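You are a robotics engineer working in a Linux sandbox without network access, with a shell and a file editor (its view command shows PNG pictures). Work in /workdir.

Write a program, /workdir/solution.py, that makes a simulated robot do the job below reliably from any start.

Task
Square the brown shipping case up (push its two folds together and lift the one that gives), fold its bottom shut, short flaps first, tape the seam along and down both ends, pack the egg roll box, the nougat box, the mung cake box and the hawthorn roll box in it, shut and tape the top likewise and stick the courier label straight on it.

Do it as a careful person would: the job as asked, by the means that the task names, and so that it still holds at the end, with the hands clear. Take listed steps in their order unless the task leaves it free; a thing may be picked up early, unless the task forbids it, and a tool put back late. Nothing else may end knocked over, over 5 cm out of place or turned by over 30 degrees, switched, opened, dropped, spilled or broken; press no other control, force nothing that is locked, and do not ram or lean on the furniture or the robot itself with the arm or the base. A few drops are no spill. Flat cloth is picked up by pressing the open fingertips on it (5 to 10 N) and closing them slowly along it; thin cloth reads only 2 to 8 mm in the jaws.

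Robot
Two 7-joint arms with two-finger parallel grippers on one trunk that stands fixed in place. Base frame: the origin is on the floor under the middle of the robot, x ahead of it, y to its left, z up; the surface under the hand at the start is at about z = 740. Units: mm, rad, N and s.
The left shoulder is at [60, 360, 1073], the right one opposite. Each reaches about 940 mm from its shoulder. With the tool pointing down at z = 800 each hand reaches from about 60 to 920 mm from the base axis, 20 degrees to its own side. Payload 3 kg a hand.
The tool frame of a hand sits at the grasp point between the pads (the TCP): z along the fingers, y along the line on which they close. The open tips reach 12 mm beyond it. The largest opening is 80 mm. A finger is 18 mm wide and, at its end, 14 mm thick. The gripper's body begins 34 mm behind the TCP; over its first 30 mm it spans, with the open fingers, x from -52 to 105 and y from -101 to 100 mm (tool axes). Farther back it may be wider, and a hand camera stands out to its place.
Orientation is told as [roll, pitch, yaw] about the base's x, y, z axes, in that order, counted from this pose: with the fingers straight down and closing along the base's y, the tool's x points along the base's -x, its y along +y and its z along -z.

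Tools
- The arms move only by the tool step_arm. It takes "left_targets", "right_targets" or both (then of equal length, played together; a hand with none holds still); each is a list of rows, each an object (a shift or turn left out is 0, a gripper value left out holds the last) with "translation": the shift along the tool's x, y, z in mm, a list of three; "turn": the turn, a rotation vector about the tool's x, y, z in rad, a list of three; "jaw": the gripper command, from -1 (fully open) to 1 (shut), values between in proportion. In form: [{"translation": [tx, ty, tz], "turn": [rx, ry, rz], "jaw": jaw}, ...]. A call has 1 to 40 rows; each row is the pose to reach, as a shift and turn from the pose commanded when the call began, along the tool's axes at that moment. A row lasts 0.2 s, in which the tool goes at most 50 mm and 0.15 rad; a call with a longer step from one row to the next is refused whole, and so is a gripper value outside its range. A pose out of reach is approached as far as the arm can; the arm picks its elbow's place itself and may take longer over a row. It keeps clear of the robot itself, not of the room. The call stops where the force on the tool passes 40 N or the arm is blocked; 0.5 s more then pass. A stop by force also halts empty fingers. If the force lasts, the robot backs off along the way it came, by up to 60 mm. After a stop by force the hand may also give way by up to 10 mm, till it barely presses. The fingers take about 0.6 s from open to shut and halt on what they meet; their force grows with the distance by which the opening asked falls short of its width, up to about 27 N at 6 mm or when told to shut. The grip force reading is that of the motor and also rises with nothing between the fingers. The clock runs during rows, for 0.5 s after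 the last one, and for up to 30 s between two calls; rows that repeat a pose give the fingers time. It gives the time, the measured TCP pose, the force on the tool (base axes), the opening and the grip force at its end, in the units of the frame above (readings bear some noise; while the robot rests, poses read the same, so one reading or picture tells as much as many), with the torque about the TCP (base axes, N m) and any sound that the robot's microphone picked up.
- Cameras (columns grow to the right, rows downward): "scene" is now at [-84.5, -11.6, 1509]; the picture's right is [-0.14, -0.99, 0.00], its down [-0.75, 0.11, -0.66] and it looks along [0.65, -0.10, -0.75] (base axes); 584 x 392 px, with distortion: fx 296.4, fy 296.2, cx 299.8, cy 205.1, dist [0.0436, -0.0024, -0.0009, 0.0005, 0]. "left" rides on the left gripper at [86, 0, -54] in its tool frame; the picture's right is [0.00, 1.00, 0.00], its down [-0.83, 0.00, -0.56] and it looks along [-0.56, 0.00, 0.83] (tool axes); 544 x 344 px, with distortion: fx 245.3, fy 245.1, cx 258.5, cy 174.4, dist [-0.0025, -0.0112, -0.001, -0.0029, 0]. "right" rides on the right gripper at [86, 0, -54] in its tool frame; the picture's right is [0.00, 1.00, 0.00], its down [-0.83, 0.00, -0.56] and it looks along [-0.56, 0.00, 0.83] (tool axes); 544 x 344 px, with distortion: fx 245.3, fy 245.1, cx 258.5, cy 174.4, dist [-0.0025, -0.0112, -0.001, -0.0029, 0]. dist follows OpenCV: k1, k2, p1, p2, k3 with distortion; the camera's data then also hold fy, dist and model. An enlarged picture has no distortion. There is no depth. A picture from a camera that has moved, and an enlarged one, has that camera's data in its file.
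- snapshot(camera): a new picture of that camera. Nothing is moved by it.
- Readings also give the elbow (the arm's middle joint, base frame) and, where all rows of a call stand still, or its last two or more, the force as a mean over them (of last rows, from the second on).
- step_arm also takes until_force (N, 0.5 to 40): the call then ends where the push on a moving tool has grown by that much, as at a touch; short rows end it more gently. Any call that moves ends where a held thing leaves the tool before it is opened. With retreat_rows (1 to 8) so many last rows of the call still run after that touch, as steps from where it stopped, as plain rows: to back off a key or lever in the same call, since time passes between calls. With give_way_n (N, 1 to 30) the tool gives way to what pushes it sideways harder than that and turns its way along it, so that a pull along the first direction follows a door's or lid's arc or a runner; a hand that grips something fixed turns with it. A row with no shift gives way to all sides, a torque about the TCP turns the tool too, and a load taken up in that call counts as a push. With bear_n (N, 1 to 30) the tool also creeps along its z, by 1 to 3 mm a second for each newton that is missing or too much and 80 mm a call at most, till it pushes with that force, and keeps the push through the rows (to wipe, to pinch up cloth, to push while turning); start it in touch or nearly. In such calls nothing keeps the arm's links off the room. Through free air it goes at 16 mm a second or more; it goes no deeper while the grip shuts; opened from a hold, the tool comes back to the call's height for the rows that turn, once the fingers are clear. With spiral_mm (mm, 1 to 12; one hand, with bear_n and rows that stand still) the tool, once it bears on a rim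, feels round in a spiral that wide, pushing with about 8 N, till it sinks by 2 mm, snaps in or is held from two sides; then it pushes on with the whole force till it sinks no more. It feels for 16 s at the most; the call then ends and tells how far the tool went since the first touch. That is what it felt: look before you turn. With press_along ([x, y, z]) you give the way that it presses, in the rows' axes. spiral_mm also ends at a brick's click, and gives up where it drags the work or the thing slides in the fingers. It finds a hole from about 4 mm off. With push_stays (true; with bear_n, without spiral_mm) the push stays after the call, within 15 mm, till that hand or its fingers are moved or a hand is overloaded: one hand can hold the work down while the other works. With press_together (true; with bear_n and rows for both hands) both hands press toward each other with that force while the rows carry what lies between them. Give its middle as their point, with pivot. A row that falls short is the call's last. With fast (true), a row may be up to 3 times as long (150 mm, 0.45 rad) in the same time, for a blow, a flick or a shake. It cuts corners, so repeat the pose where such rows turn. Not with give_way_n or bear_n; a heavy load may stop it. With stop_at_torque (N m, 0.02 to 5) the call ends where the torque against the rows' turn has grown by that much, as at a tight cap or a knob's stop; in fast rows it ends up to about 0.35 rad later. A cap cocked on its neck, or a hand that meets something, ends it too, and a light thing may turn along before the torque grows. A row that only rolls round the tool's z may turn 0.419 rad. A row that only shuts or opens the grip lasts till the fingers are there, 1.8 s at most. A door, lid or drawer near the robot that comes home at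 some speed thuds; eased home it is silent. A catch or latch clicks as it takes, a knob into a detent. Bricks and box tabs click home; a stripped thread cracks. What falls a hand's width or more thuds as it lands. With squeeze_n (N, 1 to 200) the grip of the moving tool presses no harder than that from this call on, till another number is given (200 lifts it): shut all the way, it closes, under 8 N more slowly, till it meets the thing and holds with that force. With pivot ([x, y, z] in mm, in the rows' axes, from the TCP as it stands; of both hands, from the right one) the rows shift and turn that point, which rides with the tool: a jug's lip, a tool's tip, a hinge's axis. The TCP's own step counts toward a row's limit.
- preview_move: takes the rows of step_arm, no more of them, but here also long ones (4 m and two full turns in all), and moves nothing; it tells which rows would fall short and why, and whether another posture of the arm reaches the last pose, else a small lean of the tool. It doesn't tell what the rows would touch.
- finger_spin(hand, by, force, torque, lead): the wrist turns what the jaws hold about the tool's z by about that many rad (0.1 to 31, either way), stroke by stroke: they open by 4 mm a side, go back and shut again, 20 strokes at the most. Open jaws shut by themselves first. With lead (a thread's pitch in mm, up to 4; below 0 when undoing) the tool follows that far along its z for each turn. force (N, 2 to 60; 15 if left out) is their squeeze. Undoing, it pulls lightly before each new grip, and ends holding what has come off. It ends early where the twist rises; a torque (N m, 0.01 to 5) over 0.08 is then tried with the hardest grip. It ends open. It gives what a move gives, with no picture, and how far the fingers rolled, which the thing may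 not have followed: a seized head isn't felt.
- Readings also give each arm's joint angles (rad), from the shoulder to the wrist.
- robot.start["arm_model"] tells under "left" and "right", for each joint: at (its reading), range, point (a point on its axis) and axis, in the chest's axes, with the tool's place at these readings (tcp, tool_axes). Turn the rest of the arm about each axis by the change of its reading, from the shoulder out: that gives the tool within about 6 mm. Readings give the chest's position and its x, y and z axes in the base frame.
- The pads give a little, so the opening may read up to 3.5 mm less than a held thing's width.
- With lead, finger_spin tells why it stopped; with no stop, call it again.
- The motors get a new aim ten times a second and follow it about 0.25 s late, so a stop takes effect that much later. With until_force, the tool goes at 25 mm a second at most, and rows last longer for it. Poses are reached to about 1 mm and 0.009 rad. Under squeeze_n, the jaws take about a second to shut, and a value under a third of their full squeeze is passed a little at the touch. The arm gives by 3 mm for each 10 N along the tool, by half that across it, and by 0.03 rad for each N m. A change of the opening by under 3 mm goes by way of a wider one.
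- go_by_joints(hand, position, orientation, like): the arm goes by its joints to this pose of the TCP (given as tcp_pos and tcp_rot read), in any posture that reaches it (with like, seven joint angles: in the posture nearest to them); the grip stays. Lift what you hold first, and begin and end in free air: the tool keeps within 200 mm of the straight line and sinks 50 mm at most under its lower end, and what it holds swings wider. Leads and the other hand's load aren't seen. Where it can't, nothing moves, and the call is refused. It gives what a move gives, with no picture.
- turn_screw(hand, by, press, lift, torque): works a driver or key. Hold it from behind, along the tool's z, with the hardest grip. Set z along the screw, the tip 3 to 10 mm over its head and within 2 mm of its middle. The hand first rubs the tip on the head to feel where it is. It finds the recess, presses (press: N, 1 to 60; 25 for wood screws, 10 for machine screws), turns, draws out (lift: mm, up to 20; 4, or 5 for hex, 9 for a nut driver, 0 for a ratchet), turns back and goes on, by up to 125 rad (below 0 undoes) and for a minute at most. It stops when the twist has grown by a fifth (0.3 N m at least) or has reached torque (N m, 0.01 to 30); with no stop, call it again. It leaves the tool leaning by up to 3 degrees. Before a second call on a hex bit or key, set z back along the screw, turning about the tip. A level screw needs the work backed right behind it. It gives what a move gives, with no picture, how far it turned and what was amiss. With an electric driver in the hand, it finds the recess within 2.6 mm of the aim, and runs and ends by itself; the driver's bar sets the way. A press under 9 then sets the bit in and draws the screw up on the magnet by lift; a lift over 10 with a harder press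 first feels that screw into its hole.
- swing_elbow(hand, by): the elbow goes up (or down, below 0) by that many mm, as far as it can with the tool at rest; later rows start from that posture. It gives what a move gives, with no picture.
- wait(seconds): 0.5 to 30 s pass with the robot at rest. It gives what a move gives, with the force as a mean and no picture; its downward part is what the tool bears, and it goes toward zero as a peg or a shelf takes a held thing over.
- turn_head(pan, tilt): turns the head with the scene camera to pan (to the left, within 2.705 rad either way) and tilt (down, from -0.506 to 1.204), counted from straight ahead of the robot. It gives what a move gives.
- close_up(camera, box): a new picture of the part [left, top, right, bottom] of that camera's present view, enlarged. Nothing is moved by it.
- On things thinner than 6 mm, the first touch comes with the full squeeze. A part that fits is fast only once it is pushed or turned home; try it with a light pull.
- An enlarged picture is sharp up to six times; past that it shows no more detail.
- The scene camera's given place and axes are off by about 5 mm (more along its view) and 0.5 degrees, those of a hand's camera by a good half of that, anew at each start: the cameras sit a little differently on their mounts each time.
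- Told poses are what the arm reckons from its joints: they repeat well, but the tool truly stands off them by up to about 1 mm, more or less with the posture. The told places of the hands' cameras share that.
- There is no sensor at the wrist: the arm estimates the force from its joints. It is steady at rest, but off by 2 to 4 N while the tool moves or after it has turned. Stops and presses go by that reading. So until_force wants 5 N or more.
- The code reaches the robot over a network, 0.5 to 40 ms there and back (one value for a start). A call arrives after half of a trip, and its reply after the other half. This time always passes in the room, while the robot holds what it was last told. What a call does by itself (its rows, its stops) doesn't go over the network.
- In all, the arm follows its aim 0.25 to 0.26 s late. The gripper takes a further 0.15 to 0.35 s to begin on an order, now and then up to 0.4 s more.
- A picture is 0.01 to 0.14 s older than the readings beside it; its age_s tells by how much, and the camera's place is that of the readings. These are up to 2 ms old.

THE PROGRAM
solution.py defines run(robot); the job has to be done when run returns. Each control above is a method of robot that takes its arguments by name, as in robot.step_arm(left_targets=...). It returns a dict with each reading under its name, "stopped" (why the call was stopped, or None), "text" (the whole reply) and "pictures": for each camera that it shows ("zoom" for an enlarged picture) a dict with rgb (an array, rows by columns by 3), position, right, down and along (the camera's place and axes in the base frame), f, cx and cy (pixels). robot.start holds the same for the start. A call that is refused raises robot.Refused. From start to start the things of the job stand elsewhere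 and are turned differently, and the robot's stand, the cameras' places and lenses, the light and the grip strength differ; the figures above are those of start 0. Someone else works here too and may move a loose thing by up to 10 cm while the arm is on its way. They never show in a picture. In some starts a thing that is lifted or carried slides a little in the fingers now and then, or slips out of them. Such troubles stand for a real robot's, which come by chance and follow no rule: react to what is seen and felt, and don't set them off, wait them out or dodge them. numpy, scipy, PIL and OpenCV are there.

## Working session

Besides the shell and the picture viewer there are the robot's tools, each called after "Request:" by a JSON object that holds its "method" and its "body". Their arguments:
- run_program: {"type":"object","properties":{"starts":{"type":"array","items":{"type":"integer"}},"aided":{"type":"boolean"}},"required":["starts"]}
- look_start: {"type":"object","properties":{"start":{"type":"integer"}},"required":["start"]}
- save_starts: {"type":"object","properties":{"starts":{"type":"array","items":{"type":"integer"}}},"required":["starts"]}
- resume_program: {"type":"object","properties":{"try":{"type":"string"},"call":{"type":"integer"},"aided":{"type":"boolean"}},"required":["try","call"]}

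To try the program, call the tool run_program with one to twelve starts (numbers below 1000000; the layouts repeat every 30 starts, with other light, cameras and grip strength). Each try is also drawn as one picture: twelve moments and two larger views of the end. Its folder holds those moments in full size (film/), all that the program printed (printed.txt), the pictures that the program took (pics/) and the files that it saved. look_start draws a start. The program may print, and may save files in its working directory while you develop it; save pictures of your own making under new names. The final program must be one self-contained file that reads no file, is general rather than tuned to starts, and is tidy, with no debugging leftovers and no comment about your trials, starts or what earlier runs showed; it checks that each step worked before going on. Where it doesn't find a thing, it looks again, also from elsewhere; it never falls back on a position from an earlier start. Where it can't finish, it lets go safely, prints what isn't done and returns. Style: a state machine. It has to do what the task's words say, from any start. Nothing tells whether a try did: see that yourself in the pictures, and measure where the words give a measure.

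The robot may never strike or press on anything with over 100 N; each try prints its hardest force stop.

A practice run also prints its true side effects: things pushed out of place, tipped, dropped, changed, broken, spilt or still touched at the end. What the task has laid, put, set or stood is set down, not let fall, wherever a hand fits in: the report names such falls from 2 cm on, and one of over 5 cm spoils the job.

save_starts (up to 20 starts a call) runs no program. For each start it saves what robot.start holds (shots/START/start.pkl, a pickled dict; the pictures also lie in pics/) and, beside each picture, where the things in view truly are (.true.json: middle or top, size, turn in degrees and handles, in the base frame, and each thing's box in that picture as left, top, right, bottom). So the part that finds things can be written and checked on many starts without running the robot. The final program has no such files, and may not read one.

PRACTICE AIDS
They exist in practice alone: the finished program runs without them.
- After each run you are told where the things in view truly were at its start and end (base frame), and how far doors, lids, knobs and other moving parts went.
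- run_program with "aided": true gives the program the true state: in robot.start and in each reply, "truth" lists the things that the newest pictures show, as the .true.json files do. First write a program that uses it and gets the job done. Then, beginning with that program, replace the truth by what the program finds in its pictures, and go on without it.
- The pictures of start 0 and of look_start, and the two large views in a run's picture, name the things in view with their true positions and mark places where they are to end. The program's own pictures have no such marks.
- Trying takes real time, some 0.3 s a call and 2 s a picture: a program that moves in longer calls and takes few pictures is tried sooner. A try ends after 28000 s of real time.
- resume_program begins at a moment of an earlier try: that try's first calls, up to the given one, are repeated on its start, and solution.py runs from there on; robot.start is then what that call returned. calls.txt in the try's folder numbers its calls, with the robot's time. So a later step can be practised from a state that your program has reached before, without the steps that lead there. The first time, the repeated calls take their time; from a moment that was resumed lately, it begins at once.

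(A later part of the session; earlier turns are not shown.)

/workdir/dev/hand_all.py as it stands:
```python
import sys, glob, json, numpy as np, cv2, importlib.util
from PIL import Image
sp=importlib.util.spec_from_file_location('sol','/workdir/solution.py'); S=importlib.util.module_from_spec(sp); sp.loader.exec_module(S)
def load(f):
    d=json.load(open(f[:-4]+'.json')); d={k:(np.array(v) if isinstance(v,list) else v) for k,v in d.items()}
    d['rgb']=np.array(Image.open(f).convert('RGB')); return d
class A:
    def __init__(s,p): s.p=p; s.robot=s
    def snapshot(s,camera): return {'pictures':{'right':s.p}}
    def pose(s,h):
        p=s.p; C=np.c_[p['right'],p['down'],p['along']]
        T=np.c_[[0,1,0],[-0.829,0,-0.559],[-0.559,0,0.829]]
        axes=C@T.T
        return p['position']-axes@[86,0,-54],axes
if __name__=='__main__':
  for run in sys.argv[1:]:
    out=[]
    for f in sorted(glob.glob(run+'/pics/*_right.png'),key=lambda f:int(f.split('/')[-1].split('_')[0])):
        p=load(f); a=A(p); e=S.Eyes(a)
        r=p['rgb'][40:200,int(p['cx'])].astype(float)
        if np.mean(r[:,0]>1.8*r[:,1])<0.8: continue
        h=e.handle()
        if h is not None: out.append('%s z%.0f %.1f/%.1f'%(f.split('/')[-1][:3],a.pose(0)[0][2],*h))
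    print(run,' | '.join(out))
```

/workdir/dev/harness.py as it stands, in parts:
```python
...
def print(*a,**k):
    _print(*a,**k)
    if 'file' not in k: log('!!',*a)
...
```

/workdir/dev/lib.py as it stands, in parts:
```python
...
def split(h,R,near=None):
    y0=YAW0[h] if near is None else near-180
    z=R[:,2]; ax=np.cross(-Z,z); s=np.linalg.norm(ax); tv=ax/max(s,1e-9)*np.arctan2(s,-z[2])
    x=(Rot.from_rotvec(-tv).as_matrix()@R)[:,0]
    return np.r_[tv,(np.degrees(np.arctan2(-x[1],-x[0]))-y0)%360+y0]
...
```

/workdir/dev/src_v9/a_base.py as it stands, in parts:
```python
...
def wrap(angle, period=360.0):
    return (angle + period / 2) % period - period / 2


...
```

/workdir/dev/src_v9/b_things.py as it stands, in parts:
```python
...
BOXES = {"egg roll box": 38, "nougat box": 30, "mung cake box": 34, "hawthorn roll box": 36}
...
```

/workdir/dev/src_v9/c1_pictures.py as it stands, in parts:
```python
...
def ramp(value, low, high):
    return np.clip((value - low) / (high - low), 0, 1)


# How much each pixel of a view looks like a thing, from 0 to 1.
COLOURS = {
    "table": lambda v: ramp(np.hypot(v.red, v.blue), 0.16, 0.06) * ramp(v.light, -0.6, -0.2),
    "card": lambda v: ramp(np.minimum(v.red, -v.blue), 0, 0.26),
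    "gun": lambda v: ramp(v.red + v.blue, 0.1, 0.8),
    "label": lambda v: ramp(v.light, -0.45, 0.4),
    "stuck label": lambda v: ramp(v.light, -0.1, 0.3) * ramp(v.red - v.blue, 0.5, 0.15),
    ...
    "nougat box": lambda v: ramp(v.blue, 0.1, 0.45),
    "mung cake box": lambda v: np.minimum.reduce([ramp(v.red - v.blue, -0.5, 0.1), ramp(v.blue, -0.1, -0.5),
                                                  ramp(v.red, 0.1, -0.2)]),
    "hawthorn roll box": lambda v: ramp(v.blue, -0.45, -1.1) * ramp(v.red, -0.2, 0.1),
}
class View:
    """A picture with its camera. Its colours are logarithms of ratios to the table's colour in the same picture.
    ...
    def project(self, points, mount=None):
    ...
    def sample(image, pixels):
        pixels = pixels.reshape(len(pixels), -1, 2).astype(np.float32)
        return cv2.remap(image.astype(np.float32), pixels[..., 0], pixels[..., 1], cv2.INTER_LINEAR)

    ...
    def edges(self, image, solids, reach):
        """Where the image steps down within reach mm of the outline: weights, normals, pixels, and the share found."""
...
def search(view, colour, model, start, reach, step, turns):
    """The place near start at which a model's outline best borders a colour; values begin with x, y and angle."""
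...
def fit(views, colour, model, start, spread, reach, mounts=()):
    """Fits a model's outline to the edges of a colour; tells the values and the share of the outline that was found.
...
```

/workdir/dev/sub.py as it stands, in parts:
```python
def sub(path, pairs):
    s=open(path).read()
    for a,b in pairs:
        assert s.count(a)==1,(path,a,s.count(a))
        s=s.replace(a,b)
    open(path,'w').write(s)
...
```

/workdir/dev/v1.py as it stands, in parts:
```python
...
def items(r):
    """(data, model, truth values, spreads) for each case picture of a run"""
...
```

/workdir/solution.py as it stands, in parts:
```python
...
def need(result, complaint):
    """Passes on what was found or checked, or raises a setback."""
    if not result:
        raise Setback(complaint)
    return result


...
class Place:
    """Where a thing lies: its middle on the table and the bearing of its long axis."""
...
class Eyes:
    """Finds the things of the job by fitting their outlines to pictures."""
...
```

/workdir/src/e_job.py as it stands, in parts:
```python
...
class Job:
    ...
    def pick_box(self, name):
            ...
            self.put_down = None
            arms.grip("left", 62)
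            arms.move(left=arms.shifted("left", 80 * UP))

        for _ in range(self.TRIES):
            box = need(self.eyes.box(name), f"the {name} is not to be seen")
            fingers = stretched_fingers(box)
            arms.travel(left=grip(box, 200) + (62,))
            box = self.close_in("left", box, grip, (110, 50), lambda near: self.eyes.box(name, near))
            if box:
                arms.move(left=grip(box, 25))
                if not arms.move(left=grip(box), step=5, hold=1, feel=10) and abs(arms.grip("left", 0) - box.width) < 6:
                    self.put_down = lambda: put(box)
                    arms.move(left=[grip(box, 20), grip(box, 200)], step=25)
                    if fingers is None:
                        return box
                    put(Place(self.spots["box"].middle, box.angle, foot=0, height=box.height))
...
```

View /tmp/m.png

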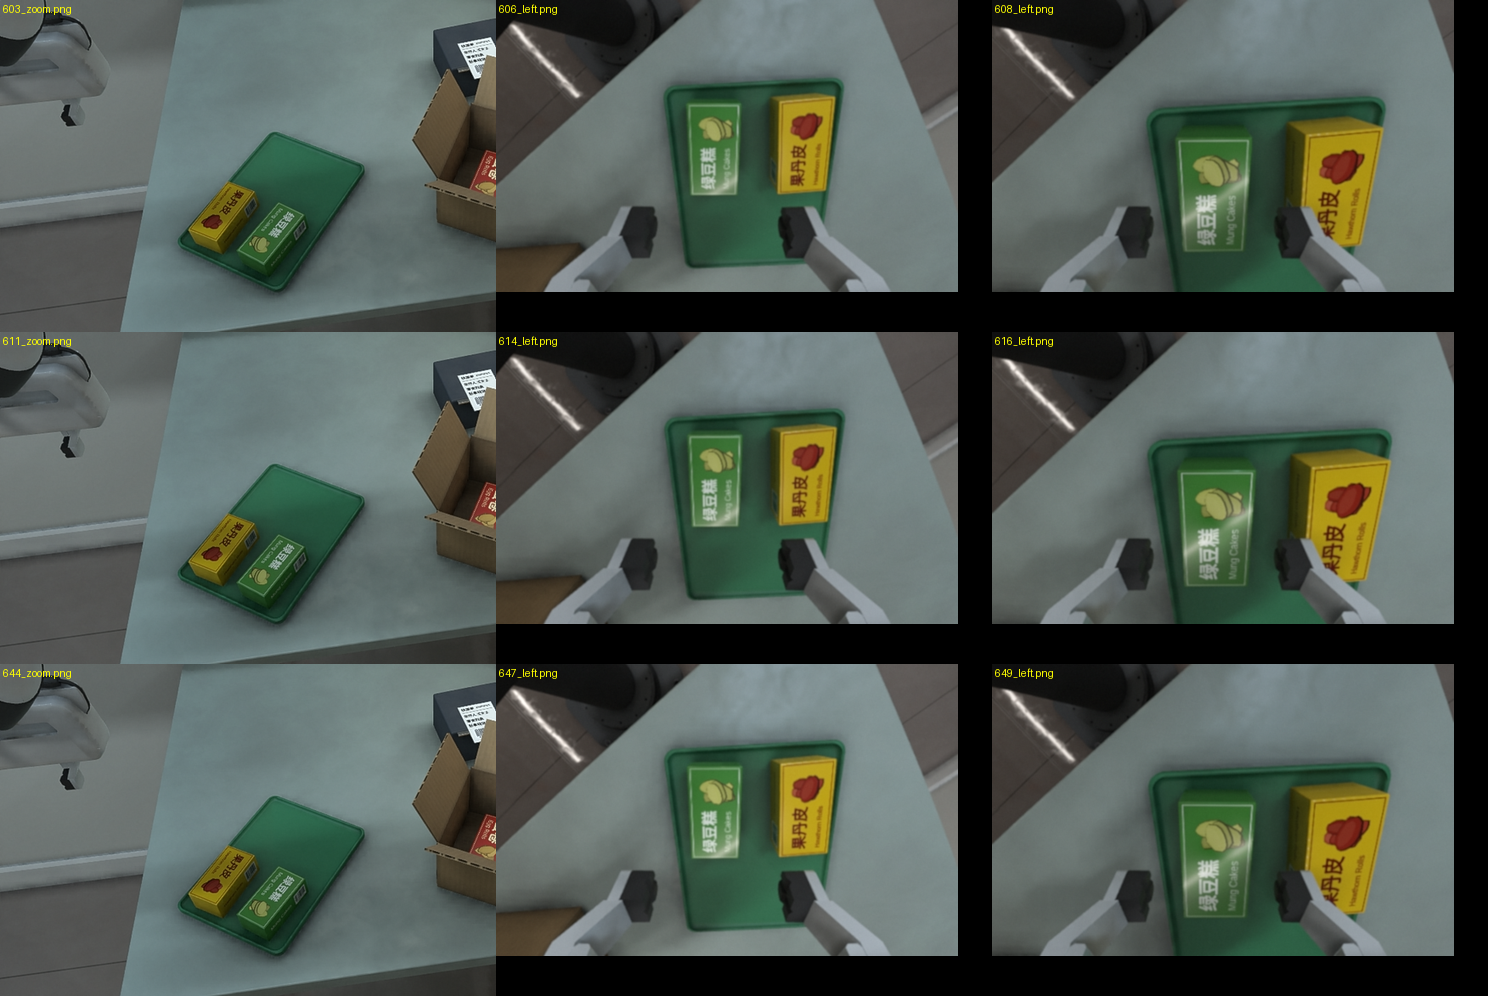

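```bash
cd /workdir && cat > dev/mung.py <<'EOF'
import sys, glob, json, numpy as np, cv2
sys.path.insert(0,'dev')
from hand_all import load,S
from PIL import Image
R='runs/085_start67/pics/'
out=[]
name='mung cake box'
h=S.BOXES[name]; sizes, spread = [(48, h), (h, 48)], [20, 20, 15, 2.5, 0.3, 0.3]
for f in ['606_left','608_left','614_left','616_left']:
    v=S.View(load(R+f+'.png'),np.zeros(6))
    im=S.COLOURS[name](v)
    pic=v.picture['rgb'].copy()
    for size in sizes:
        st=S.search(v,name,S.box_shape,[415,138,143,7,*size],42,6,range(-20,21,10))
        val,share=S.fit([v],name,S.box_shape,st,spread,1.4*6)
        print(f,np.round(val,1),round(share,2))
    out.append(np.hstack([pic,np.dstack([im*255]*3).astype(np.uint8),np.dstack([S.ramp(v.blue,0,-0.8)*255]*3).astype(np.uint8)]))
    if f=='616_left':
        for p in [(230,200),(235,280),(285,280),(300,220),(265,330),(330,180),(205,220),(260,155),(100,300)]:
            print(p,*(round(float(np.median(a[p[1]-3:p[1]+4,p[0]-3:p[0]+4])),2) for a in (v.red,v.blue,v.light)))
Image.fromarray(np.vstack(out)).save('/tmp/m.png')
EOF
python3 dev/mung.py
```

```text
606_left [420.  134.5 142.5   8.2  48.1  34. ] 0.65
606_left [410.8 134.7 142.5   6.5  34.   48. ] 0.51
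608_left [414.4 139.6 142.6   9.   48.1  34. ] 0.64
608_left [410.3 136.3 133.2   7.4  34.   48. ] 0.43
614_left [402.9 147.6 142.4   6.4  48.   34. ] 0.65
614_left [411.  135.  142.4   6.6  34.   48. ] 0.45
616_left [415.2 139.  144.    4.5  48.1  33.9] 0.84
616_left [399.6 143.7 142.2   4.4  34.   48. ] 0.53
(230, 200) -0.49 -0.71 -0.15
(235, 280) -0.14 -0.32 -0.2
(285, 280) -0.14 -0.27 -0.16
(300, 220) -0.05 -0.19 0.26
(265, 330) -0.41 -0.25 -0.55
(330, 180) -0.27 -0.2 -0.61
(205, 220) -0.46 -0.23 -0.67
(260, 155) -0.54 -0.65 -0.47
(100, 300) 0.04 0.02 0.09
```

View /tmp/m.png

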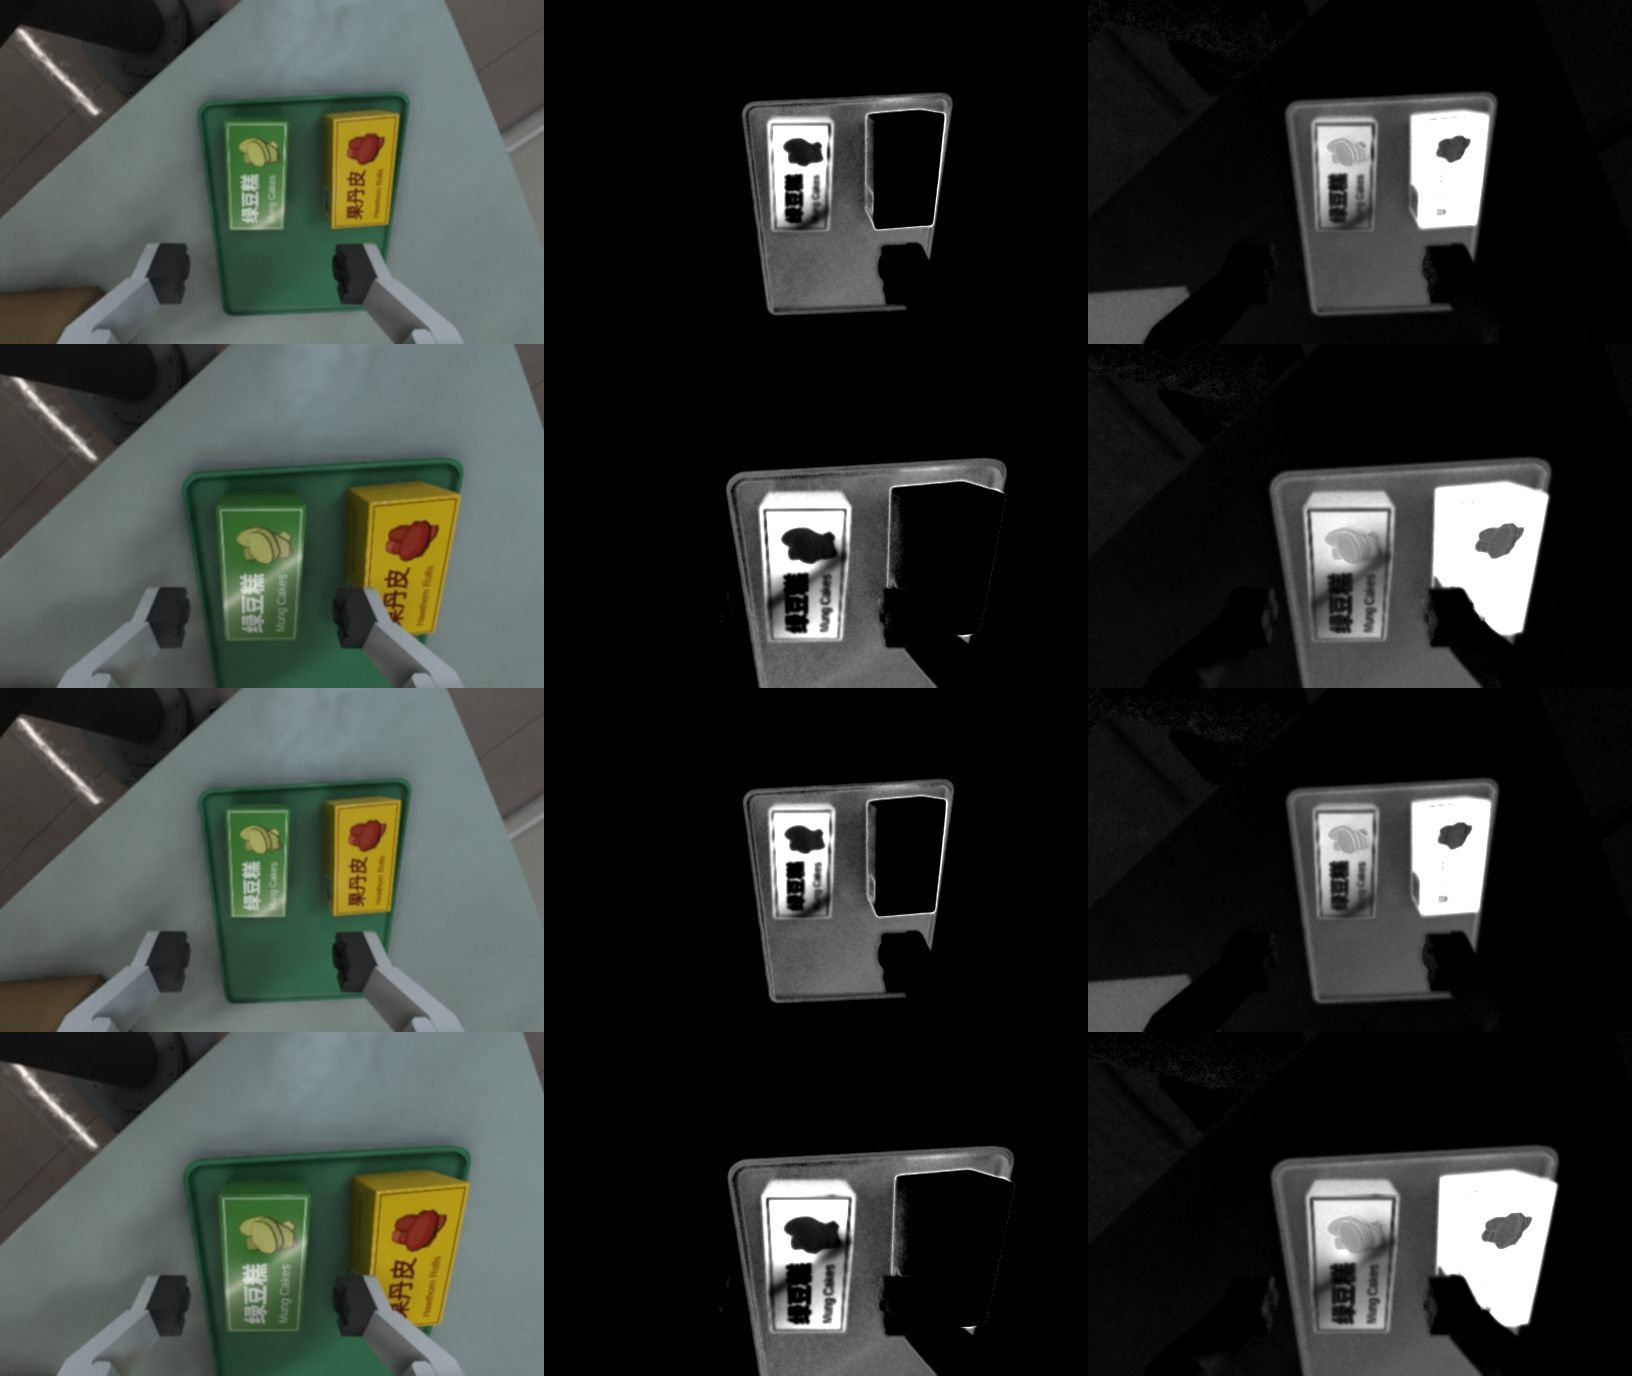

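```bash
cd /workdir && nproc && sed -n 121,170p src/e_job.py && sed -n 729,795p src/e_job.py && cat > dev/boxeval.py <<'EOF'
import sys, glob, json, pickle, numpy as np, cv2, os
os.environ['OMP_NUM_THREADS']='1'
sys.path.insert(0,'dev')
from hand_all import load,S,A
from multiprocessing import Pool
cv2.setNumThreads(1)
def meta(f):
    d=json.load(open(f[:-4]+'.json')); return {k:(np.array(v) if isinstance(v,list) else v) for k,v in d.items()}
pairs=[]
for run in sorted(glob.glob('runs/08[2-5]_start*')):
    fs=sorted(glob.glob(run+'/pics/*_left.png'),key=lambda f:int(f.split('/')[-1].split('_')[0]))
    P=[A(meta(f)).pose(0) for f in fs]
    n=0
    for i in range(len(fs)-1):
        if abs(P[i][0][2]-P[i+1][0][2]-60)<16 and 800<P[i+1][0][2]<850:
            n+=1
            if n<=9: pairs.append((fs[i],fs[i+1],P[i],P[i+1]))
BASE=dict(S.COLOURS)
def closed(f,k):
    return lambda v: cv2.morphologyEx(f(v).astype(np.float32),cv2.MORPH_CLOSE,np.ones((k,k),np.uint8))
ramp=S.ramp
def bright(v):
    return np.maximum(BASE['mung cake box'](v), ramp(v.light,-0.45,-0.15)*ramp(v.blue,-0.08,-0.2)*ramp(v.red,0.1,-0.05)*ramp(v.red-v.blue,-0.2,0.05))
VAR={'old':lambda n:BASE[n],'c5':lambda n:closed(BASE[n],5),'c7':lambda n:closed(BASE[n],7),'c9':lambda n:closed(BASE[n],9)}
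def look(v,name,p,angle):
    h=S.BOXES[name]
    fits=[S.fit([v],name,S.box_shape,S.search(v,name,S.box_shape,[p[0],p[1],angle,7,*size],42,6,range(-20,21,10)),[20,20,15,2.5,.3,.3],8.4) for size in [(48,h),(h,48)]]
    return max(fits,key=lambda r:r[1])
def job(pr):
    f1,f2,P1,P2=pr
    v1,v2=(S.View(load(f),np.zeros(6)) for f in (f1,f2))
    ang=lambda P: np.degrees(np.arctan2(P[1][1,0],P[1][0,0]))
    g=np.array([[P2[0]+[a,b,-48] for a in range(-20,21,4)] for b in range(-20,21,4)])
    name=max(S.BOXES,key=lambda n:v2.sample(BASE[n](v2),v2.project(g)).mean())
    out={}
    for k,mk in VAR.items():
        S.COLOURS[name]=mk(name)
        out[k]=(look(v1,name,P1[0],ang(P1)),look(v2,name,P2[0],ang(P2)))
    S.COLOURS[name]=BASE[name]
    return f1,name,out
if __name__=='__main__':
    print(len(pairs))
    res=Pool().map(job,pairs,4)
    pickle.dump(res,open('/tmp/boxeval.pkl','wb'))
    for name in S.BOXES:
        for k in VAR:
            r=[o[k] for f,n,o in res if n==name]
            d=np.array([np.linalg.norm(a[0][:2]-b[0][:2]) for a,b in r]); s1=np.array([a[1] for a,b in r]); s2=np.array([b[1] for a,b in r])
            print(name,k,len(r),'d',np.round(np.percentile(d,[50,90,100]),1),(d>8).sum(),'s1',np.round(np.percentile(s1,[0,10,50]),2),'s2',np.round(np.percentile(s2,[0,10,50]),2))
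EOF
time timeout 400 python3 dev/boxeval.py
```

```text
2
    def pick_gun(self):
        """Lifts the gun just off the table and tells where it lay."""
        arms = self.arms
        for _ in range(self.TRIES):
            gun = need(self.eyes.gun(), "the gun is not to be seen")
            if gun.face < 0 or abs(gun.angle) > 100:
                self.right_gun(gun)
                continue
            arms.travel(right=gun_grip(gun, 220) + (60,))
            gun = self.close_in("right", gun, gun_grip, (130, 70), self.eyes.gun)
            if gun:
                self.gun_home = self.gun_home or gun
                arms.move(right=gun_grip(gun, 45))
                if not arms.move(right=gun_grip(gun), step=5, hold=1, feel=12) and 18 < arms.grip("right", 0) < 26:
                    self.first_hold = self.eyes.handle()
                    self.put_down = lambda: self.put_gun(gun)
                    with suppress(Setback):
                        arms.move(right=gun_grip(gun, 20), step=5)
                        pitch, sunk = self.gun_slide()
                        if abs(sunk) < 5:
                            # In a weak grip the nose droops, and must be kept off the table.
                            if pitch < -3:
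                                arms.move(right=gun_grip(gun, 65), step=5)
                            return gun
                    arms.move(right=gun_grip(gun), step=4, feel=10)
                    self.put_down = None
                arms.grip("right", 60)
            arms.rest("right")
        raise Setback("the gun's handle is not in the fingers")

    def gun_slide(self):
        """How far the gun has turned and sunk in the fingers."""
        need(self.arms.gap("right") > 10, "the gun has slipped out of the fingers")
        now = self.eyes.handle()
        return np.zeros(2) if now is None or self.first_hold is None else np.clip(now - self.first_hold, -20, 20)

    def put_gun(self, place):
        arms = self.arms
        if arms.gap("right") > 10:
            height = max(arms.aim["right"][0][2] - TABLE - GUN_GRIP[2], 30)
            arms.move(right=(at_height(arms.aim["right"][0], TABLE + GUN_GRIP[2] + height), None), step=10)
            arms.travel(right=gun_grip(place, height), pace=0.5)
            slide = self.gun_slide()
            arms.move(right=slid(gun_grip(place, 20), slide), step=25)
            arms.move(right=slid(gun_grip(place), slide), step=4, hold=2, feel=15)
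        self.put_down = None
        arms.grip("right", 60)
        arms.move(right=arms.shifted("right", 100 * UP))
        arms.rest("right")

    # ------------------------------------------------------------ the label

    def label(self):
        """Takes the case away from the feeder, lays the label along its far flap and presses it on."""
        case = self.case_at(self.spots["label"], RIM_UPRIGHT, [SHUT])
        again = self.setbacks["label"]
        if not (again and self.eyes.stuck_label(case)):
            # A label that is neither on the case nor on its feeder still clings to a finger.
            if not again or self.eyes.label():
                self.pick_label()
            self.lay_label(self.eyes.standing_case(RIM_UPRIGHT, [SHUT], case, hands_free=False) or case)
        label = need(self.eyes.stuck_label(case), "the label is not on the case")
        self.press_label(label, case.rim + CARD / 2)
        label = need(self.eyes.stuck_label(case), "the label has not stayed on the case")
        case = need(self.eyes.standing_case(RIM_UPRIGHT, [SHUT], case), "the case is not to be seen")
        if abs(wrap(label.angle - case.angle, 180)) > 5:
            print("Not done: the label is on the case, but not straight.")
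        return "return_gun"

    def pick_label(self):
        """Bends the label's free end up with the lower pad, shuts on it and peels the label off its feeder."""
        arms = self.arms
        label = need(self.eyes.label(), "the label is not to be seen")
        self.eyes.from_above("right", label.middle, label.angle, 290, 130)
        label = need(self.eyes.label(label), "the label is no longer where it was seen")
        label = need(self.close_in("right", label, lambda at, back: label_grip(at, 0, 46, -back, 8), (90, 35),
                                   self.eyes.label), "the label is no longer where it was seen")
        arms.move(right=label_grip(label, 0, 46, -15, 8))
        arms.move(right=label_grip(label, 0, 46, 14, 5), step=6, hold=1)
        arms.move(right=[label_grip(label, bend, 46) for bend in range(0, 61, 15)]
                  + [label_grip(label, 60, gap) for gap in (38, 30, 22, 14, 7, 0)], step=4, hold=5)
        arms.move(right=[arms.shifted("right", 25 * UP), arms.shifted("right", 140 * UP)], step=8)

    def lay_label(self, case):
        """Sets the label's hanging end on the flap and lowers the rest about it.

        The upper finger then holds the label down while the lower one, to which the glue clings, opens away from it."""
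        arms = self.arms
        arms.travel(right=[over_flap(case, -10, 137), over_flap(case, -10, 78)])
        arms.move(right=[over_flap(case, 59.5 * cos(slope) - 38, 59.5 * sin(slope) + 14.3)
                         for slope in range(62, 0, -10)], step=4, hold=2)
        arms.move(right=[over_flap(case, 22, height, lean, gap) for height, lean, gap in
                         ((16, 20, 8), (13.5, 12, 16), (8.5, 3, 24), (2.5, -6, 30), (-1, -6, 30))],
                  step=2, twist=3, hold=2)
        arms.move(right=[over_flap(case, 22 + more / 2, more / 20 - 1, -6, 30 + more) for more in range(5, 31, 5)],
                  step=1, hold=3)
        arms.move(right=[arms.shifted("right", 10 * UP), arms.shifted("right", 60 * UP)], step=10)
        arms.rest("right")

    def press_label(self, label, top):
        """Dabs each third of the label, first down its middle, then along its edges."""
        arms = self.arms

        def dab(along, height, gap):
            return label.point(along, 0, top + 12 + height), tool_axes(-UP, label.along), gap

        arms.travel(right=[dab(-30, 120, 0), dab(-30, 40, 0)])
        for gap, places in ((0, (-30, 0, 30)), (26, (30, 0, -30))):
            arms.move(right=dab(places[0], 6, gap), step=15, hold=4)
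            arms.move(right=[dab(along, height, gap) for along in places
                             for height in (6, 3, 1.5, 0, -1.5, -3, -4, -4, -4, 6)], step=15)
        arms.move(right=dab(-30, 80, 26))
        arms.rest("right")


def run(robot):
    Job(robot).run()
156
egg roll box old 38 d [ 1.1  3.6 44.7] 1 s1 [0.79 0.81 0.98] s2 [0.75 0.75 0.89]
egg roll box c5 38 d [ 1.2  4.  44.5] 1 s1 [0.79 0.81 0.98] s2 [0.73 0.75 0.86]
egg roll box c7 38 d [ 1.4  4.5 44.6] 1 s1 [0.79 0.79 0.98] s2 [0.71 0.75 0.83]
egg roll box c9 38 d [ 1.4  4.5 44.5] 1 s1 [0.79 0.79 0.98] s2 [0.75 0.75 0.83]
nougat box old 36 d [0.8 2.2 3.8] 0 s1 [0.77 0.82 1.  ] s2 [0.76 0.78 0.98]
nougat box c5 36 d [0.7 2.1 3.9] 0 s1 [0.77 0.83 1.  ] s2 [0.76 0.78 0.99]
nougat box c7 36 d [0.7 2.1 3.9] 0 s1 [0.77 0.83 1.  ] s2 [0.76 0.78 1.  ]
nougat box c9 36 d [0.7 2.  4.7] 0 s1 [0.77 0.86 1.  ] s2 [0.76 0.78 1.  ]
mung cake box old 45 d [ 2.9 11.1 71.8] 8 s1 [0.39 0.65 0.86] s2 [0.45 0.67 0.86]
mung cake box c5 45 d [ 0.8  2.6 71.9] 1 s1 [0.43 0.6  0.81] s2 [0.47 0.66 0.86]
mung cake box c7 45 d [ 0.8  2.9 71.9] 1 s1 [0.43 0.58 0.79] s2 [0.47 0.66 0.82]
mung cake box c9 45 d [ 0.9  2.9 67.3] 1 s1 [0.43 0.55 0.79] s2 [0.48 0.66 0.84]
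hawthorn roll box old 37 d [1.2 3.1 4.1] 0 s1 [0.63 0.73 0.88] s2 [0.73 0.8  0.96]
hawthorn roll box c5 37 d [1.2 3.1 4.2] 0 s1 [0.65 0.73 0.86] s2 [0.73 0.8  0.96]
hawthorn roll box c7 37 d [1.1 2.9 4.1] 0 s1 [0.65 0.73 0.88] s2 [0.73 0.8  0.96]
hawthorn roll box c9 37 d [1.1 3.  4.1] 0 s1 [0.65 0.73 0.89] s2 [0.77 0.8  0.98]
real	1m56.381s
user	3m42.874s
sys	0m2.780s
```

```bash
cd /workdir && cat > dev/mung2.py <<'EOF'
import sys, pickle
sys.path.insert(0,'dev')
from boxeval import *
from PIL import Image
res=[(f,o) for f,n,o in pickle.load(open('/tmp/boxeval.pkl','rb')) if n=='mung cake box']
res.sort(key=lambda r:min(r[1]['c5'][0][1],r[1]['c5'][1][1]))
pp={p[0]:p for p in pairs}
rows=[];seen=set()
for f,o in res:
    run=f.split('/')[1]
    if run in seen: continue
    seen.add(run)
    print(f,[(np.round(a[0][:3]).tolist(),round(a[1],2)) for a in o['c5']])
    row=[]
    for g in pp[f][:2]:
        v=S.View(load(g),np.zeros(6))
        row+=[v.picture['rgb'][60:,130:400],np.dstack([closed(BASE['mung cake box'],5)(v)*255]*3).astype(np.uint8)[60:,130:400]]
    rows.append(np.hstack(row))
    if len(rows)==8: break
Image.fromarray(np.hstack([np.vstack(rows[:4]),np.vstack(rows[4:])])).resize((1800,946)).save('/tmp/m.png')
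EOF
python3 dev/mung2.py
```

```text
runs/082_start21/pics/341_left.png [([587.0, 113.0, 154.0], np.float64(0.43)), ([537.0, 61.0, 152.0], np.float64(0.47))]
runs/085_start67/pics/330_left.png [([414.0, 140.0, 142.0], np.float64(0.53)), ([415.0, 139.0, 142.0], np.float64(0.64))]
runs/082_start27/pics/322_left.png [([594.0, 153.0, 126.0], np.float64(0.6)), ([595.0, 152.0, 126.0], np.float64(0.7))]
runs/084_start68/pics/346_left.png [([676.0, 373.0, 53.0], np.float64(0.68)), ([677.0, 374.0, 52.0], np.float64(0.71))]
runs/084_start92/pics/351_left.png [([657.0, 78.0, 143.0], np.float64(0.68)), ([657.0, 77.0, 143.0], np.float64(0.82))]
runs/083_start22/pics/398_left.png [([615.0, 205.0, 85.0], np.float64(0.77)), ([615.0, 208.0, 85.0], np.float64(0.7))]
runs/082_start28/pics/334_left.png [([413.0, 190.0, 158.0], np.float64(0.7)), ([413.0, 190.0, 158.0], np.float64(0.95))]
runs/082_start24/pics/346_left.png [([553.0, 316.0, 80.0], np.float64(0.77)), ([553.0, 316.0, 80.0], np.float64(0.71))]
```

View /tmp/m.png

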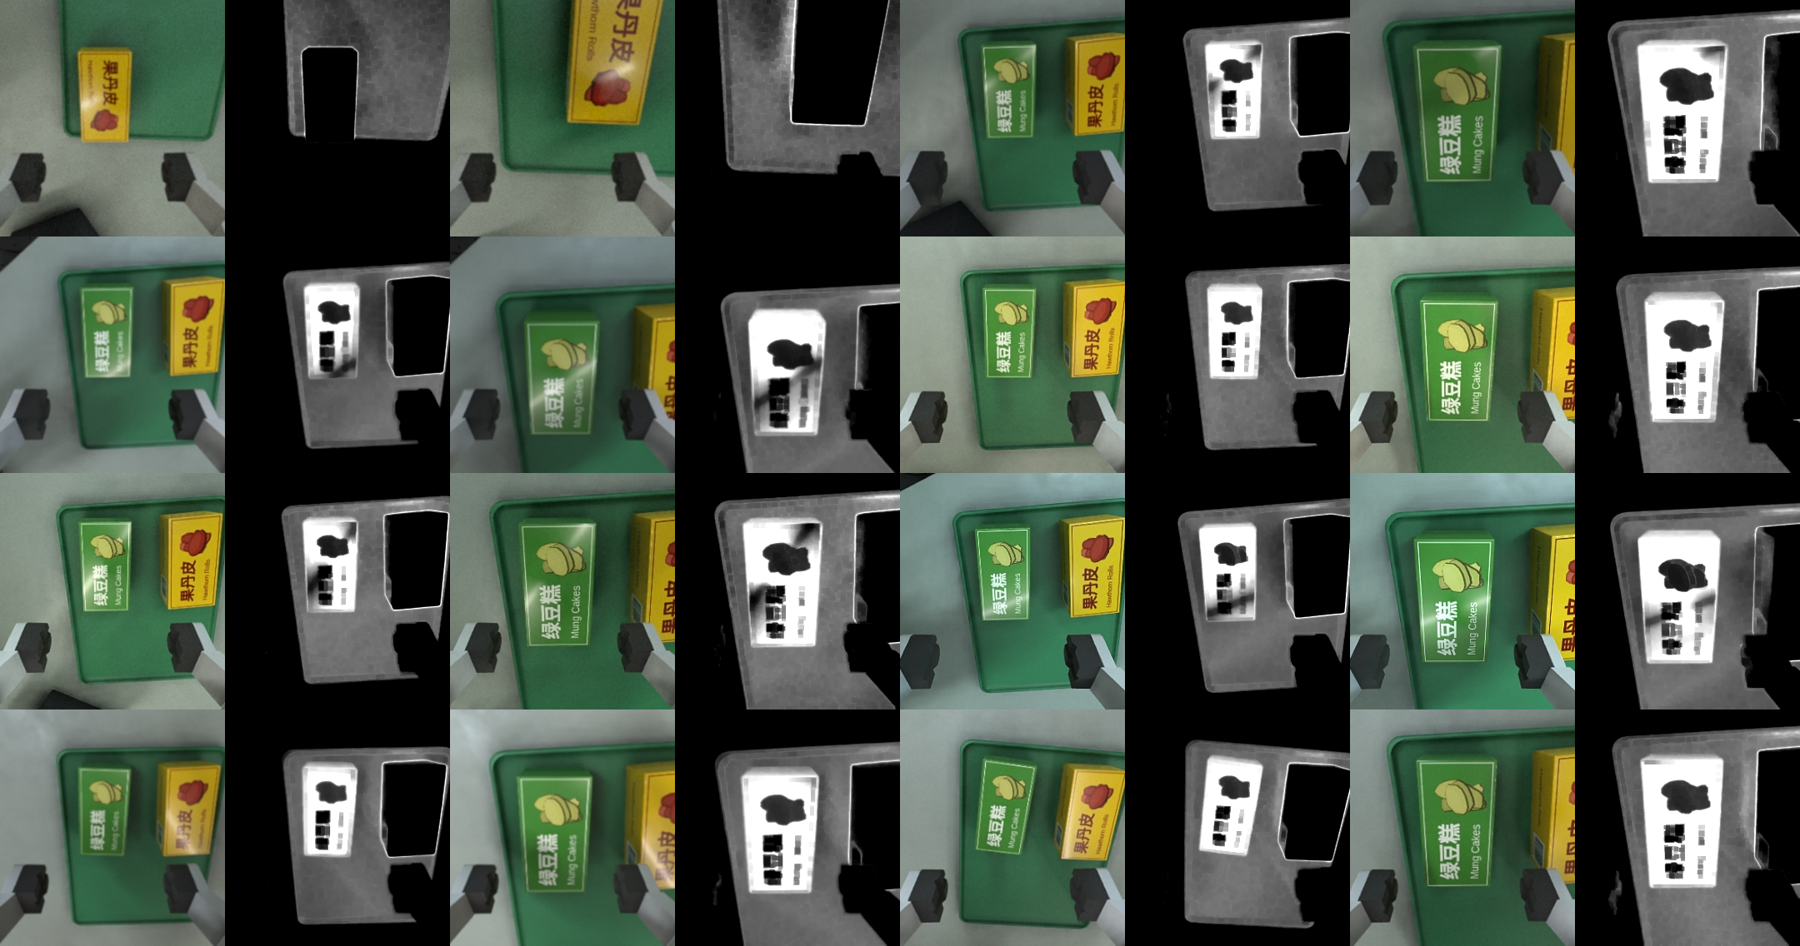

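```bash
cd /workdir && cat > dev/mung3.py <<'EOF'
import sys, pickle
sys.path.insert(0,'dev')
from boxeval import *
import boxeval
M='mung cake box'
keep={f for f,n,o in pickle.load(open('/tmp/boxeval.pkl','rb')) if n==M and 'start21/pics/341' not in f}
base=BASE[M]
def br(v): return np.maximum(base(v), np.minimum.reduce([ramp(v.light,-0.5,-0.15),ramp(v.red-v.blue,-0.15,0.1),ramp(v.blue,-0.1,-0.25),ramp(v.red,0.1,-0.05)]))
def st(f,a,b): return lambda v: ramp(f(v),a,b)
V={'old':base,'c5':closed(base,5),'c5s':st(closed(base,5),.2,.8),'c5t':st(closed(base,5),.3,.8),'br':closed(br,5),'brs':st(closed(br,5),.2,.8)}
def job(pr):
    f1,f2,P1,P2=pr
    v1,v2=(S.View(load(f),np.zeros(6)) for f in (f1,f2))
    ang=lambda P: np.degrees(np.arctan2(P[1][1,0],P[1][0,0]))
    out={}
    for k,c in V.items():
        S.COLOURS[M]=c
        out[k]=(look(v1,M,P1[0],ang(P1)),look(v2,M,P2[0],ang(P2)))
    return f1,out
if __name__=='__main__':
    res=Pool().map(job,[p for p in pairs if p[0] in keep],2)
    pickle.dump(res,open('/tmp/mung3.pkl','wb'))
    for k in V:
        r=[o[k] for f,o in res]
        d=np.array([np.linalg.norm(a[0][:2]-b[0][:2]) for a,b in r]); s1=np.array([a[1] for a,b in r]); s2=np.array([b[1] for a,b in r])
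        print(k,len(r),'d',np.round(np.percentile(d,[50,90,100]),1),(d>8).sum(),'s1',np.round(np.percentile(s1,[0,10,50]),2),'s2',np.round(np.percentile(s2,[0,10,50]),2),'side',sum(x[0][4]<40 for p in r for x in p),'foot',np.round(np.percentile([b[0][3] for a,b in r],[0,50,100]),1))
EOF
time python3 dev/mung3.py; ls shots | wc -l; ls dev/*.py | tr '\n' ' '
```

```text
old 44 d [ 2.8 10.5 15.8] 7 s1 [0.58 0.65 0.86] s2 [0.62 0.68 0.87] side 2 foot [-8.3  5.1 11. ]
c5 44 d [0.8 2.3 3.8] 0 s1 [0.53 0.6  0.82] s2 [0.62 0.67 0.86] side 0 foot [ 2.6  8.5 13.5]
c5s 44 d [0.7 1.2 3.4] 0 s1 [0.77 0.79 0.98] s2 [0.75 0.88 0.99] side 0 foot [ 2.5  8.2 13.8]
c5t 44 d [0.7 1.4 4.7] 0 s1 [0.74 0.81 0.96] s2 [0.91 0.93 1.  ] side 0 foot [ 2.   8.2 13.8]
br 44 d [0.8 1.7 4.1] 0 s1 [0.68 0.79 0.89] s2 [0.7  0.75 0.9 ] side 0 foot [ 2.6  7.7 13.1]
brs 44 d [0.7 1.2 4.8] 0 s1 [0.72 0.96 1.  ] s2 [0.84 0.95 1.  ] side 0 foot [ 2.6  7.6 13.5]
20
dev/boxeval.py dev/chk.py dev/clear.py dev/close_v1.py dev/e1.py dev/e10.py dev/e11.py dev/e12.py dev/e13.py dev/e14.py dev/e15.py dev/e16.py dev/e17.py dev/e18.py dev/e19.py dev/e2.py dev/e2b.py dev/e3.py dev/e4.py dev/e5.py dev/e6.py dev/e7.py dev/e8.py dev/e9.py dev/ends.py dev/h2.py dev/h3.py dev/hand_all.py dev/harness.py dev/harness_v1.py dev/inhand.py dev/k1.py dev/k2.py dev/k3.py dev/k4.py dev/k5.py dev/kin.py dev/lay.py dev/lib.py dev/lib0.py dev/mont.py dev/mung.py dev/mung2.py dev/mung3.py dev/pm.py dev/r1.py dev/r2.py dev/r3.py dev/r4.py dev/roll_v1.py dev/roll_v2.py dev/square_v1.py dev/sub.py dev/take.py dev/tape_v1.py dev/unused.py dev/v0.py dev/v1.py dev/v2.py dev/v3.py dev/v4.py dev/v5.py dev/v6.py dev/v7.py dev/vis.py dev/x1.py dev/x10.py dev/x2.py dev/x3.py dev/x4.py dev/x5.py dev/x6.py dev/x6b.py dev/x7.py dev/x8.py dev/x9.py dev/y1.py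 dev/y2.py dev/z1.py dev/z2.py 
real	0m45.282s
user	1m24.549s
sys	0m1.789s
```

```bash
cd /workdir && cat > dev/mung4.py <<'EOF'
import sys, pickle
sys.path.insert(0,'dev')
from mung3 import *
near={f:o['c5s'][1][0] for f,o in pickle.load(open('/tmp/mung3.pkl','rb'))}
num=lambda f:int(f.split('/')[-1].split('_')[0])
jobs=[];seen=set()
for f,n,o in pickle.load(open('/tmp/boxeval.pkl','rb')):
    run=f.split('/pics')[0]
    if (f in near or n.startswith('haw')) and (run,n) not in seen:
        seen.add((run,n))
        z=max((g for g in glob.glob(run+'/pics/*_zoom.png') if num(g)<num(f)),key=num)
        if f in near or len(seen)%3==0: jobs.append((z,near.get(f)))
def far(j):
    z,t=j
    v=S.View(load(z),np.zeros(6)); out={}
    for k in ('old','c5s'):
        S.COLOURS[M]=V[k]
        fits=[S.fit([v],M,S.box_shape,S.search(v,M,S.box_shape,[570,190,0,7,*size],300,10,range(0,180,15)),[20,20,15,2.5,.3,.3],14) for size in [(48,34),(34,48)]]
        val,s=max(fits,key=lambda r:r[1])
        out[k]=(round(s,2),None if t is None else round(float(np.linalg.norm(val[:2]-t[:2])),1),None if t is None else round(float(S.wrap(val[2]-t[2],180))),round(val[4]))
    return z,out
if __name__=='__main__':
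    for z,o in sorted(Pool().map(far,jobs,2),key=lambda r:(r[1]['old'][1] is None,r[1]['c5s'][0])): print(z[5:],*[tuple(map(lambda x:x if x is None else float(x),x)) for x in o.values()])
EOF
time python3 dev/mung4.py
```

```text
084_start92/pics/344_zoom.png (0.59, 11.0, 13.0, 48.0) (0.54, 4.7, -13.0, 34.0)
082_start24/pics/343_zoom.png (0.75, 18.7, 8.0, 48.0) (0.76, 18.1, 8.0, 48.0)
084_start59/pics/375_zoom.png (0.97, 15.2, 0.0, 48.0) (0.77, 13.4, 0.0, 48.0)
082_start29/pics/330_zoom.png (0.79, 13.5, 0.0, 48.0) (0.79, 13.5, 0.0, 48.0)
083_start29/pics/309_zoom.png (0.85, 13.0, 1.0, 48.0) (0.8, 13.3, 0.0, 48.0)
082_start26/pics/309_zoom.png (0.8, 18.2, 0.0, 48.0) (0.84, 18.6, 1.0, 48.0)
082_start27/pics/319_zoom.png (0.82, 19.3, -1.0, 48.0) (0.85, 19.0, -1.0, 48.0)
085_start74/pics/314_zoom.png (0.73, 4.3, 1.0, 48.0) (0.86, 4.3, 1.0, 48.0)
082_start23/pics/314_zoom.png (0.93, 8.6, -1.0, 48.0) (0.87, 9.1, -1.0, 48.0)
084_start66/pics/319_zoom.png (0.93, 4.1, 1.0, 48.0) (0.88, 2.8, -2.0, 48.0)
084_start49/pics/376_zoom.png (0.84, 3.4, 1.0, 48.0) (0.89, 3.0, -1.0, 48.0)
082_start22/pics/478_zoom.png (0.9, 6.9, 1.0, 48.0) (0.9, 7.3, 0.0, 48.0)
084_start52/pics/313_zoom.png (0.82, 17.2, 3.0, 48.0) (0.9, 14.2, 0.0, 48.0)
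085_start61/pics/361_zoom.png (0.95, 6.1, -1.0, 48.0) (0.9, 5.3, -1.0, 48.0)
083_start22/pics/387_zoom.png (0.9, 7.2, 0.0, 48.0) (0.92, 7.4, 0.0, 48.0)
082_start20/pics/308_zoom.png (0.77, 10.2, 1.0, 48.0) (0.93, 9.9, 1.0, 48.0)
084_start78/pics/326_zoom.png (0.95, 5.8, -1.0, 48.0) (0.93, 5.0, -1.0, 48.0)
085_start70/pics/317_zoom.png (0.81, 14.7, 0.0, 48.0) (0.93, 14.7, 0.0, 48.0)
085_start72/pics/308_zoom.png (1.0, 15.7, 1.0, 48.0) (0.93, 16.3, 2.0, 48.0)
084_start69/pics/317_zoom.png (0.92, 8.0, 1.0, 48.0) (0.94, 8.3, 0.0, 48.0)
085_start71/pics/317_zoom.png (0.86, 16.2, -1.0, 48.0) (0.95, 16.5, 0.0, 48.0)
085_start76/pics/329_zoom.png (0.88, 4.4, -1.0, 48.0) (0.95, 4.4, 0.0, 48.0)
084_start64/pics/308_zoom.png (0.93, 18.0, 0.0, 48.0) (0.97, 17.4, -1.0, 48.0)
084_start47/pics/313_zoom.png (0.95, 15.2, -1.0, 48.0) (0.98, 14.2, -2.0, 48.0)
085_start60/pics/304_zoom.png (0.97, 14.2, 1.0, 34.0) (0.98, 14.2, 1.0, 34.0)
085_start65/pics/318_zoom.png (0.97, 12.5, -1.0, 48.0) (0.98, 12.0, -1.0, 48.0)
082_start21/pics/316_zoom.png (1.0, 4.9, -1.0, 48.0) (1.0, 4.9, -1.0, 48.0)
082_start25/pics/343_zoom.png (0.98, 16.4, -1.0, 48.0) (1.0, 16.0, -1.0, 48.0)
082_start28/pics/330_zoom.png (0.85, 4.9, -3.0, 48.0) (1.0, 5.9, -1.0, 48.0)
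084_start43/pics/316_zoom.png (0.95, 4.7, 3.0, 48.0) (1.0, 7.2, 1.0, 34.0)
084_start68/pics/339_zoom.png (0.63, 27.2, 16.0, 48.0) (1.0, 19.4, 1.0, 48.0)
084_start75/pics/314_zoom.png (0.98, 8.8, 4.0, 34.0) (1.0, 14.0, 3.0, 48.0)
085_start63/pics/301_zoom.png (0.97, 4.1, -1.0, 48.0) (1.0, 4.6, -1.0, 48.0)
085_start67/pics/319_zoom.png (0.92, 1.9, 0.0, 48.0) (1.0, 0.6, 0.0, 48.0)
085_start72/pics/330_zoom.png (0.43, None, None, 48.0) (0.37, None, None, 34.0)
084_start69/pics/339_zoom.png (0.43, None, None, 34.0) (0.38, None, None, 48.0)
084_start92/pics/370_zoom.png (0.43, None, None, 48.0) (0.38, None, None, 48.0)
085_start63/pics/323_zoom.png (0.46, None, None, 48.0) (0.38, None, None, 34.0)
082_start28/pics/352_zoom.png (0.6, None, None, 48.0) (0.43, None, None, 34.0)
083_start29/pics/331_zoom.png (0.46, None, None, 48.0) (0.46, None, None, 48.0)
084_start64/pics/330_zoom.png (0.52, None, None, 48.0) (0.46, None, None, 34.0)
082_start25/pics/365_zoom.png (0.48, None, None, 48.0) (0.47, None, None, 48.0)
082_start22/pics/500_zoom.png (0.49, None, None, 34.0) (0.48, None, None, 34.0)
084_start49/pics/398_zoom.png (0.6, None, None, 48.0) (0.61, None, None, 48.0)
real	0m15.068s
user	0m28.362s
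sys	0m0.700s
```

```bash
cd /workdir && python3 - <<'EOF'
import sys; sys.path.insert(0,'dev')
from sub import sub
sub('src/c1_pictures.py',[
('''# How much each pixel of a view''','''def unprinted(score):
    """A picture of scores with the thin lines of print filled in, so that they are not taken for edges."""
    return cv2.morphologyEx(score.astype(np.float32), cv2.MORPH_CLOSE, np.ones((5, 5), np.uint8))


# How much each pixel of a view'''),
('''    "mung cake box": lambda v: np.minimum.reduce([ramp(v.red - v.blue, -0.5, 0.1), ramp(v.blue, -0.1, -0.5),
                                                  ramp(v.red, 0.1, -0.2)]),
''','''    "mung cake box": lambda v: ramp(unprinted(np.minimum.reduce(
        [ramp(v.red - v.blue, -0.5, 0.1), ramp(v.blue, -0.1, -0.5), ramp(v.red, 0.1, -0.2)])), 0.2, 0.8),
''')])
sub('src/e_job.py',[
('''        for _ in range(self.TRIES):
            box = need(self.eyes.box(name), f"the {name} is not to be seen")
''','''        # Each try looks from a little higher up, where a glare on the box falls elsewhere.
        for higher in 8 * np.arange(self.TRIES):
            box = need(self.eyes.box(name), f"the {name} is not to be seen")
'''),
('''grip, (110, 50), lambda near''','''grip, (110 + higher, 50 + higher), lambda near''')])
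EOF
cat src/*.py > solution.py && python3 -m py_compile solution.py && python3 dev/unused.py; awk 'length>120' solution.py; diff <(cat dev/src_v9/*.py) solution.py; mkdir -p dev/src_v10 && cp src/*.py dev/src_v10/ && md5sum solution.py
python3 - <<'EOF'
import sys; sys.path.insert(0,'/workdir/dev')
from hand_all import load,S
import numpy as np
class R:
    def __init__(s,f): s.f=f; s.robot=s
    def snapshot(s,camera): return {'pictures':{camera:load(s.f)}}
for f in ['606','608','614','616','647','649']:
    b=S.Eyes(R(f'/workdir/runs/085_start67/pics/{f}_left.png')).box('mung cake box',S.Place([418,135],140))
    print(f,b and (np.round(b.middle,1),round(b.angle,1),round(b.foot,1),round(b.width,1)))
EOF
```

```text
once: []
undefined: set()
120
298a299,303
> def unprinted(score):
>     """A picture of scores with the thin lines of print filled in, so that they are not taken for edges."""
>     return cv2.morphologyEx(score.astype(np.float32), cv2.MORPH_CLOSE, np.ones((5, 5), np.uint8))
> 
> 
308,309c313,314
<     "mung cake box": lambda v: np.minimum.reduce([ramp(v.red - v.blue, -0.5, 0.1), ramp(v.blue, -0.1, -0.5),
<                                                   ramp(v.red, 0.1, -0.2)]),
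---
>     "mung cake box": lambda v: ramp(unprinted(np.minimum.reduce(
>         [ramp(v.red - v.blue, -0.5, 0.1), ramp(v.blue, -0.1, -0.5), ramp(v.red, 0.1, -0.2)])), 0.2, 0.8),
1611c1616,1617
<         for _ in range(self.TRIES):
---
>         # Each try looks from a little higher up, where a glare on the box falls elsewhere.
>         for higher in 8 * np.arange(self.TRIES):
1615c1621
<             box = self.close_in("left", box, grip, (110, 50), lambda near: self.eyes.box(name, near))
---
>             box = self.close_in("left", box, grip, (110 + higher, 50 + higher), lambda near: self.eyes.box(name, near))
aee804057cb4ccddbbaa896a8b936f30  solution.py
606 (array([414. , 139.7, 740. ]), 142.5, np.float64(10.8), np.float64(48.2))
608 (array([414.1, 139.7, 740. ]), 142.8, np.float64(8.0), np.float64(48.2))
614 (array([414.3, 140. , 740. ]), 142.6, np.float64(10.8), np.float64(48.2))
616 (array([414.3, 139.4, 740. ]), 142.6, np.float64(9.5), np.float64(48.1))
647 (array([413.5, 139.8, 740. ]), 142.5, np.float64(10.4), np.float64(48.2))
649 (array([414.6, 139.4, 740. ]), 142.7, np.float64(8.4), np.float64(48.2))
```

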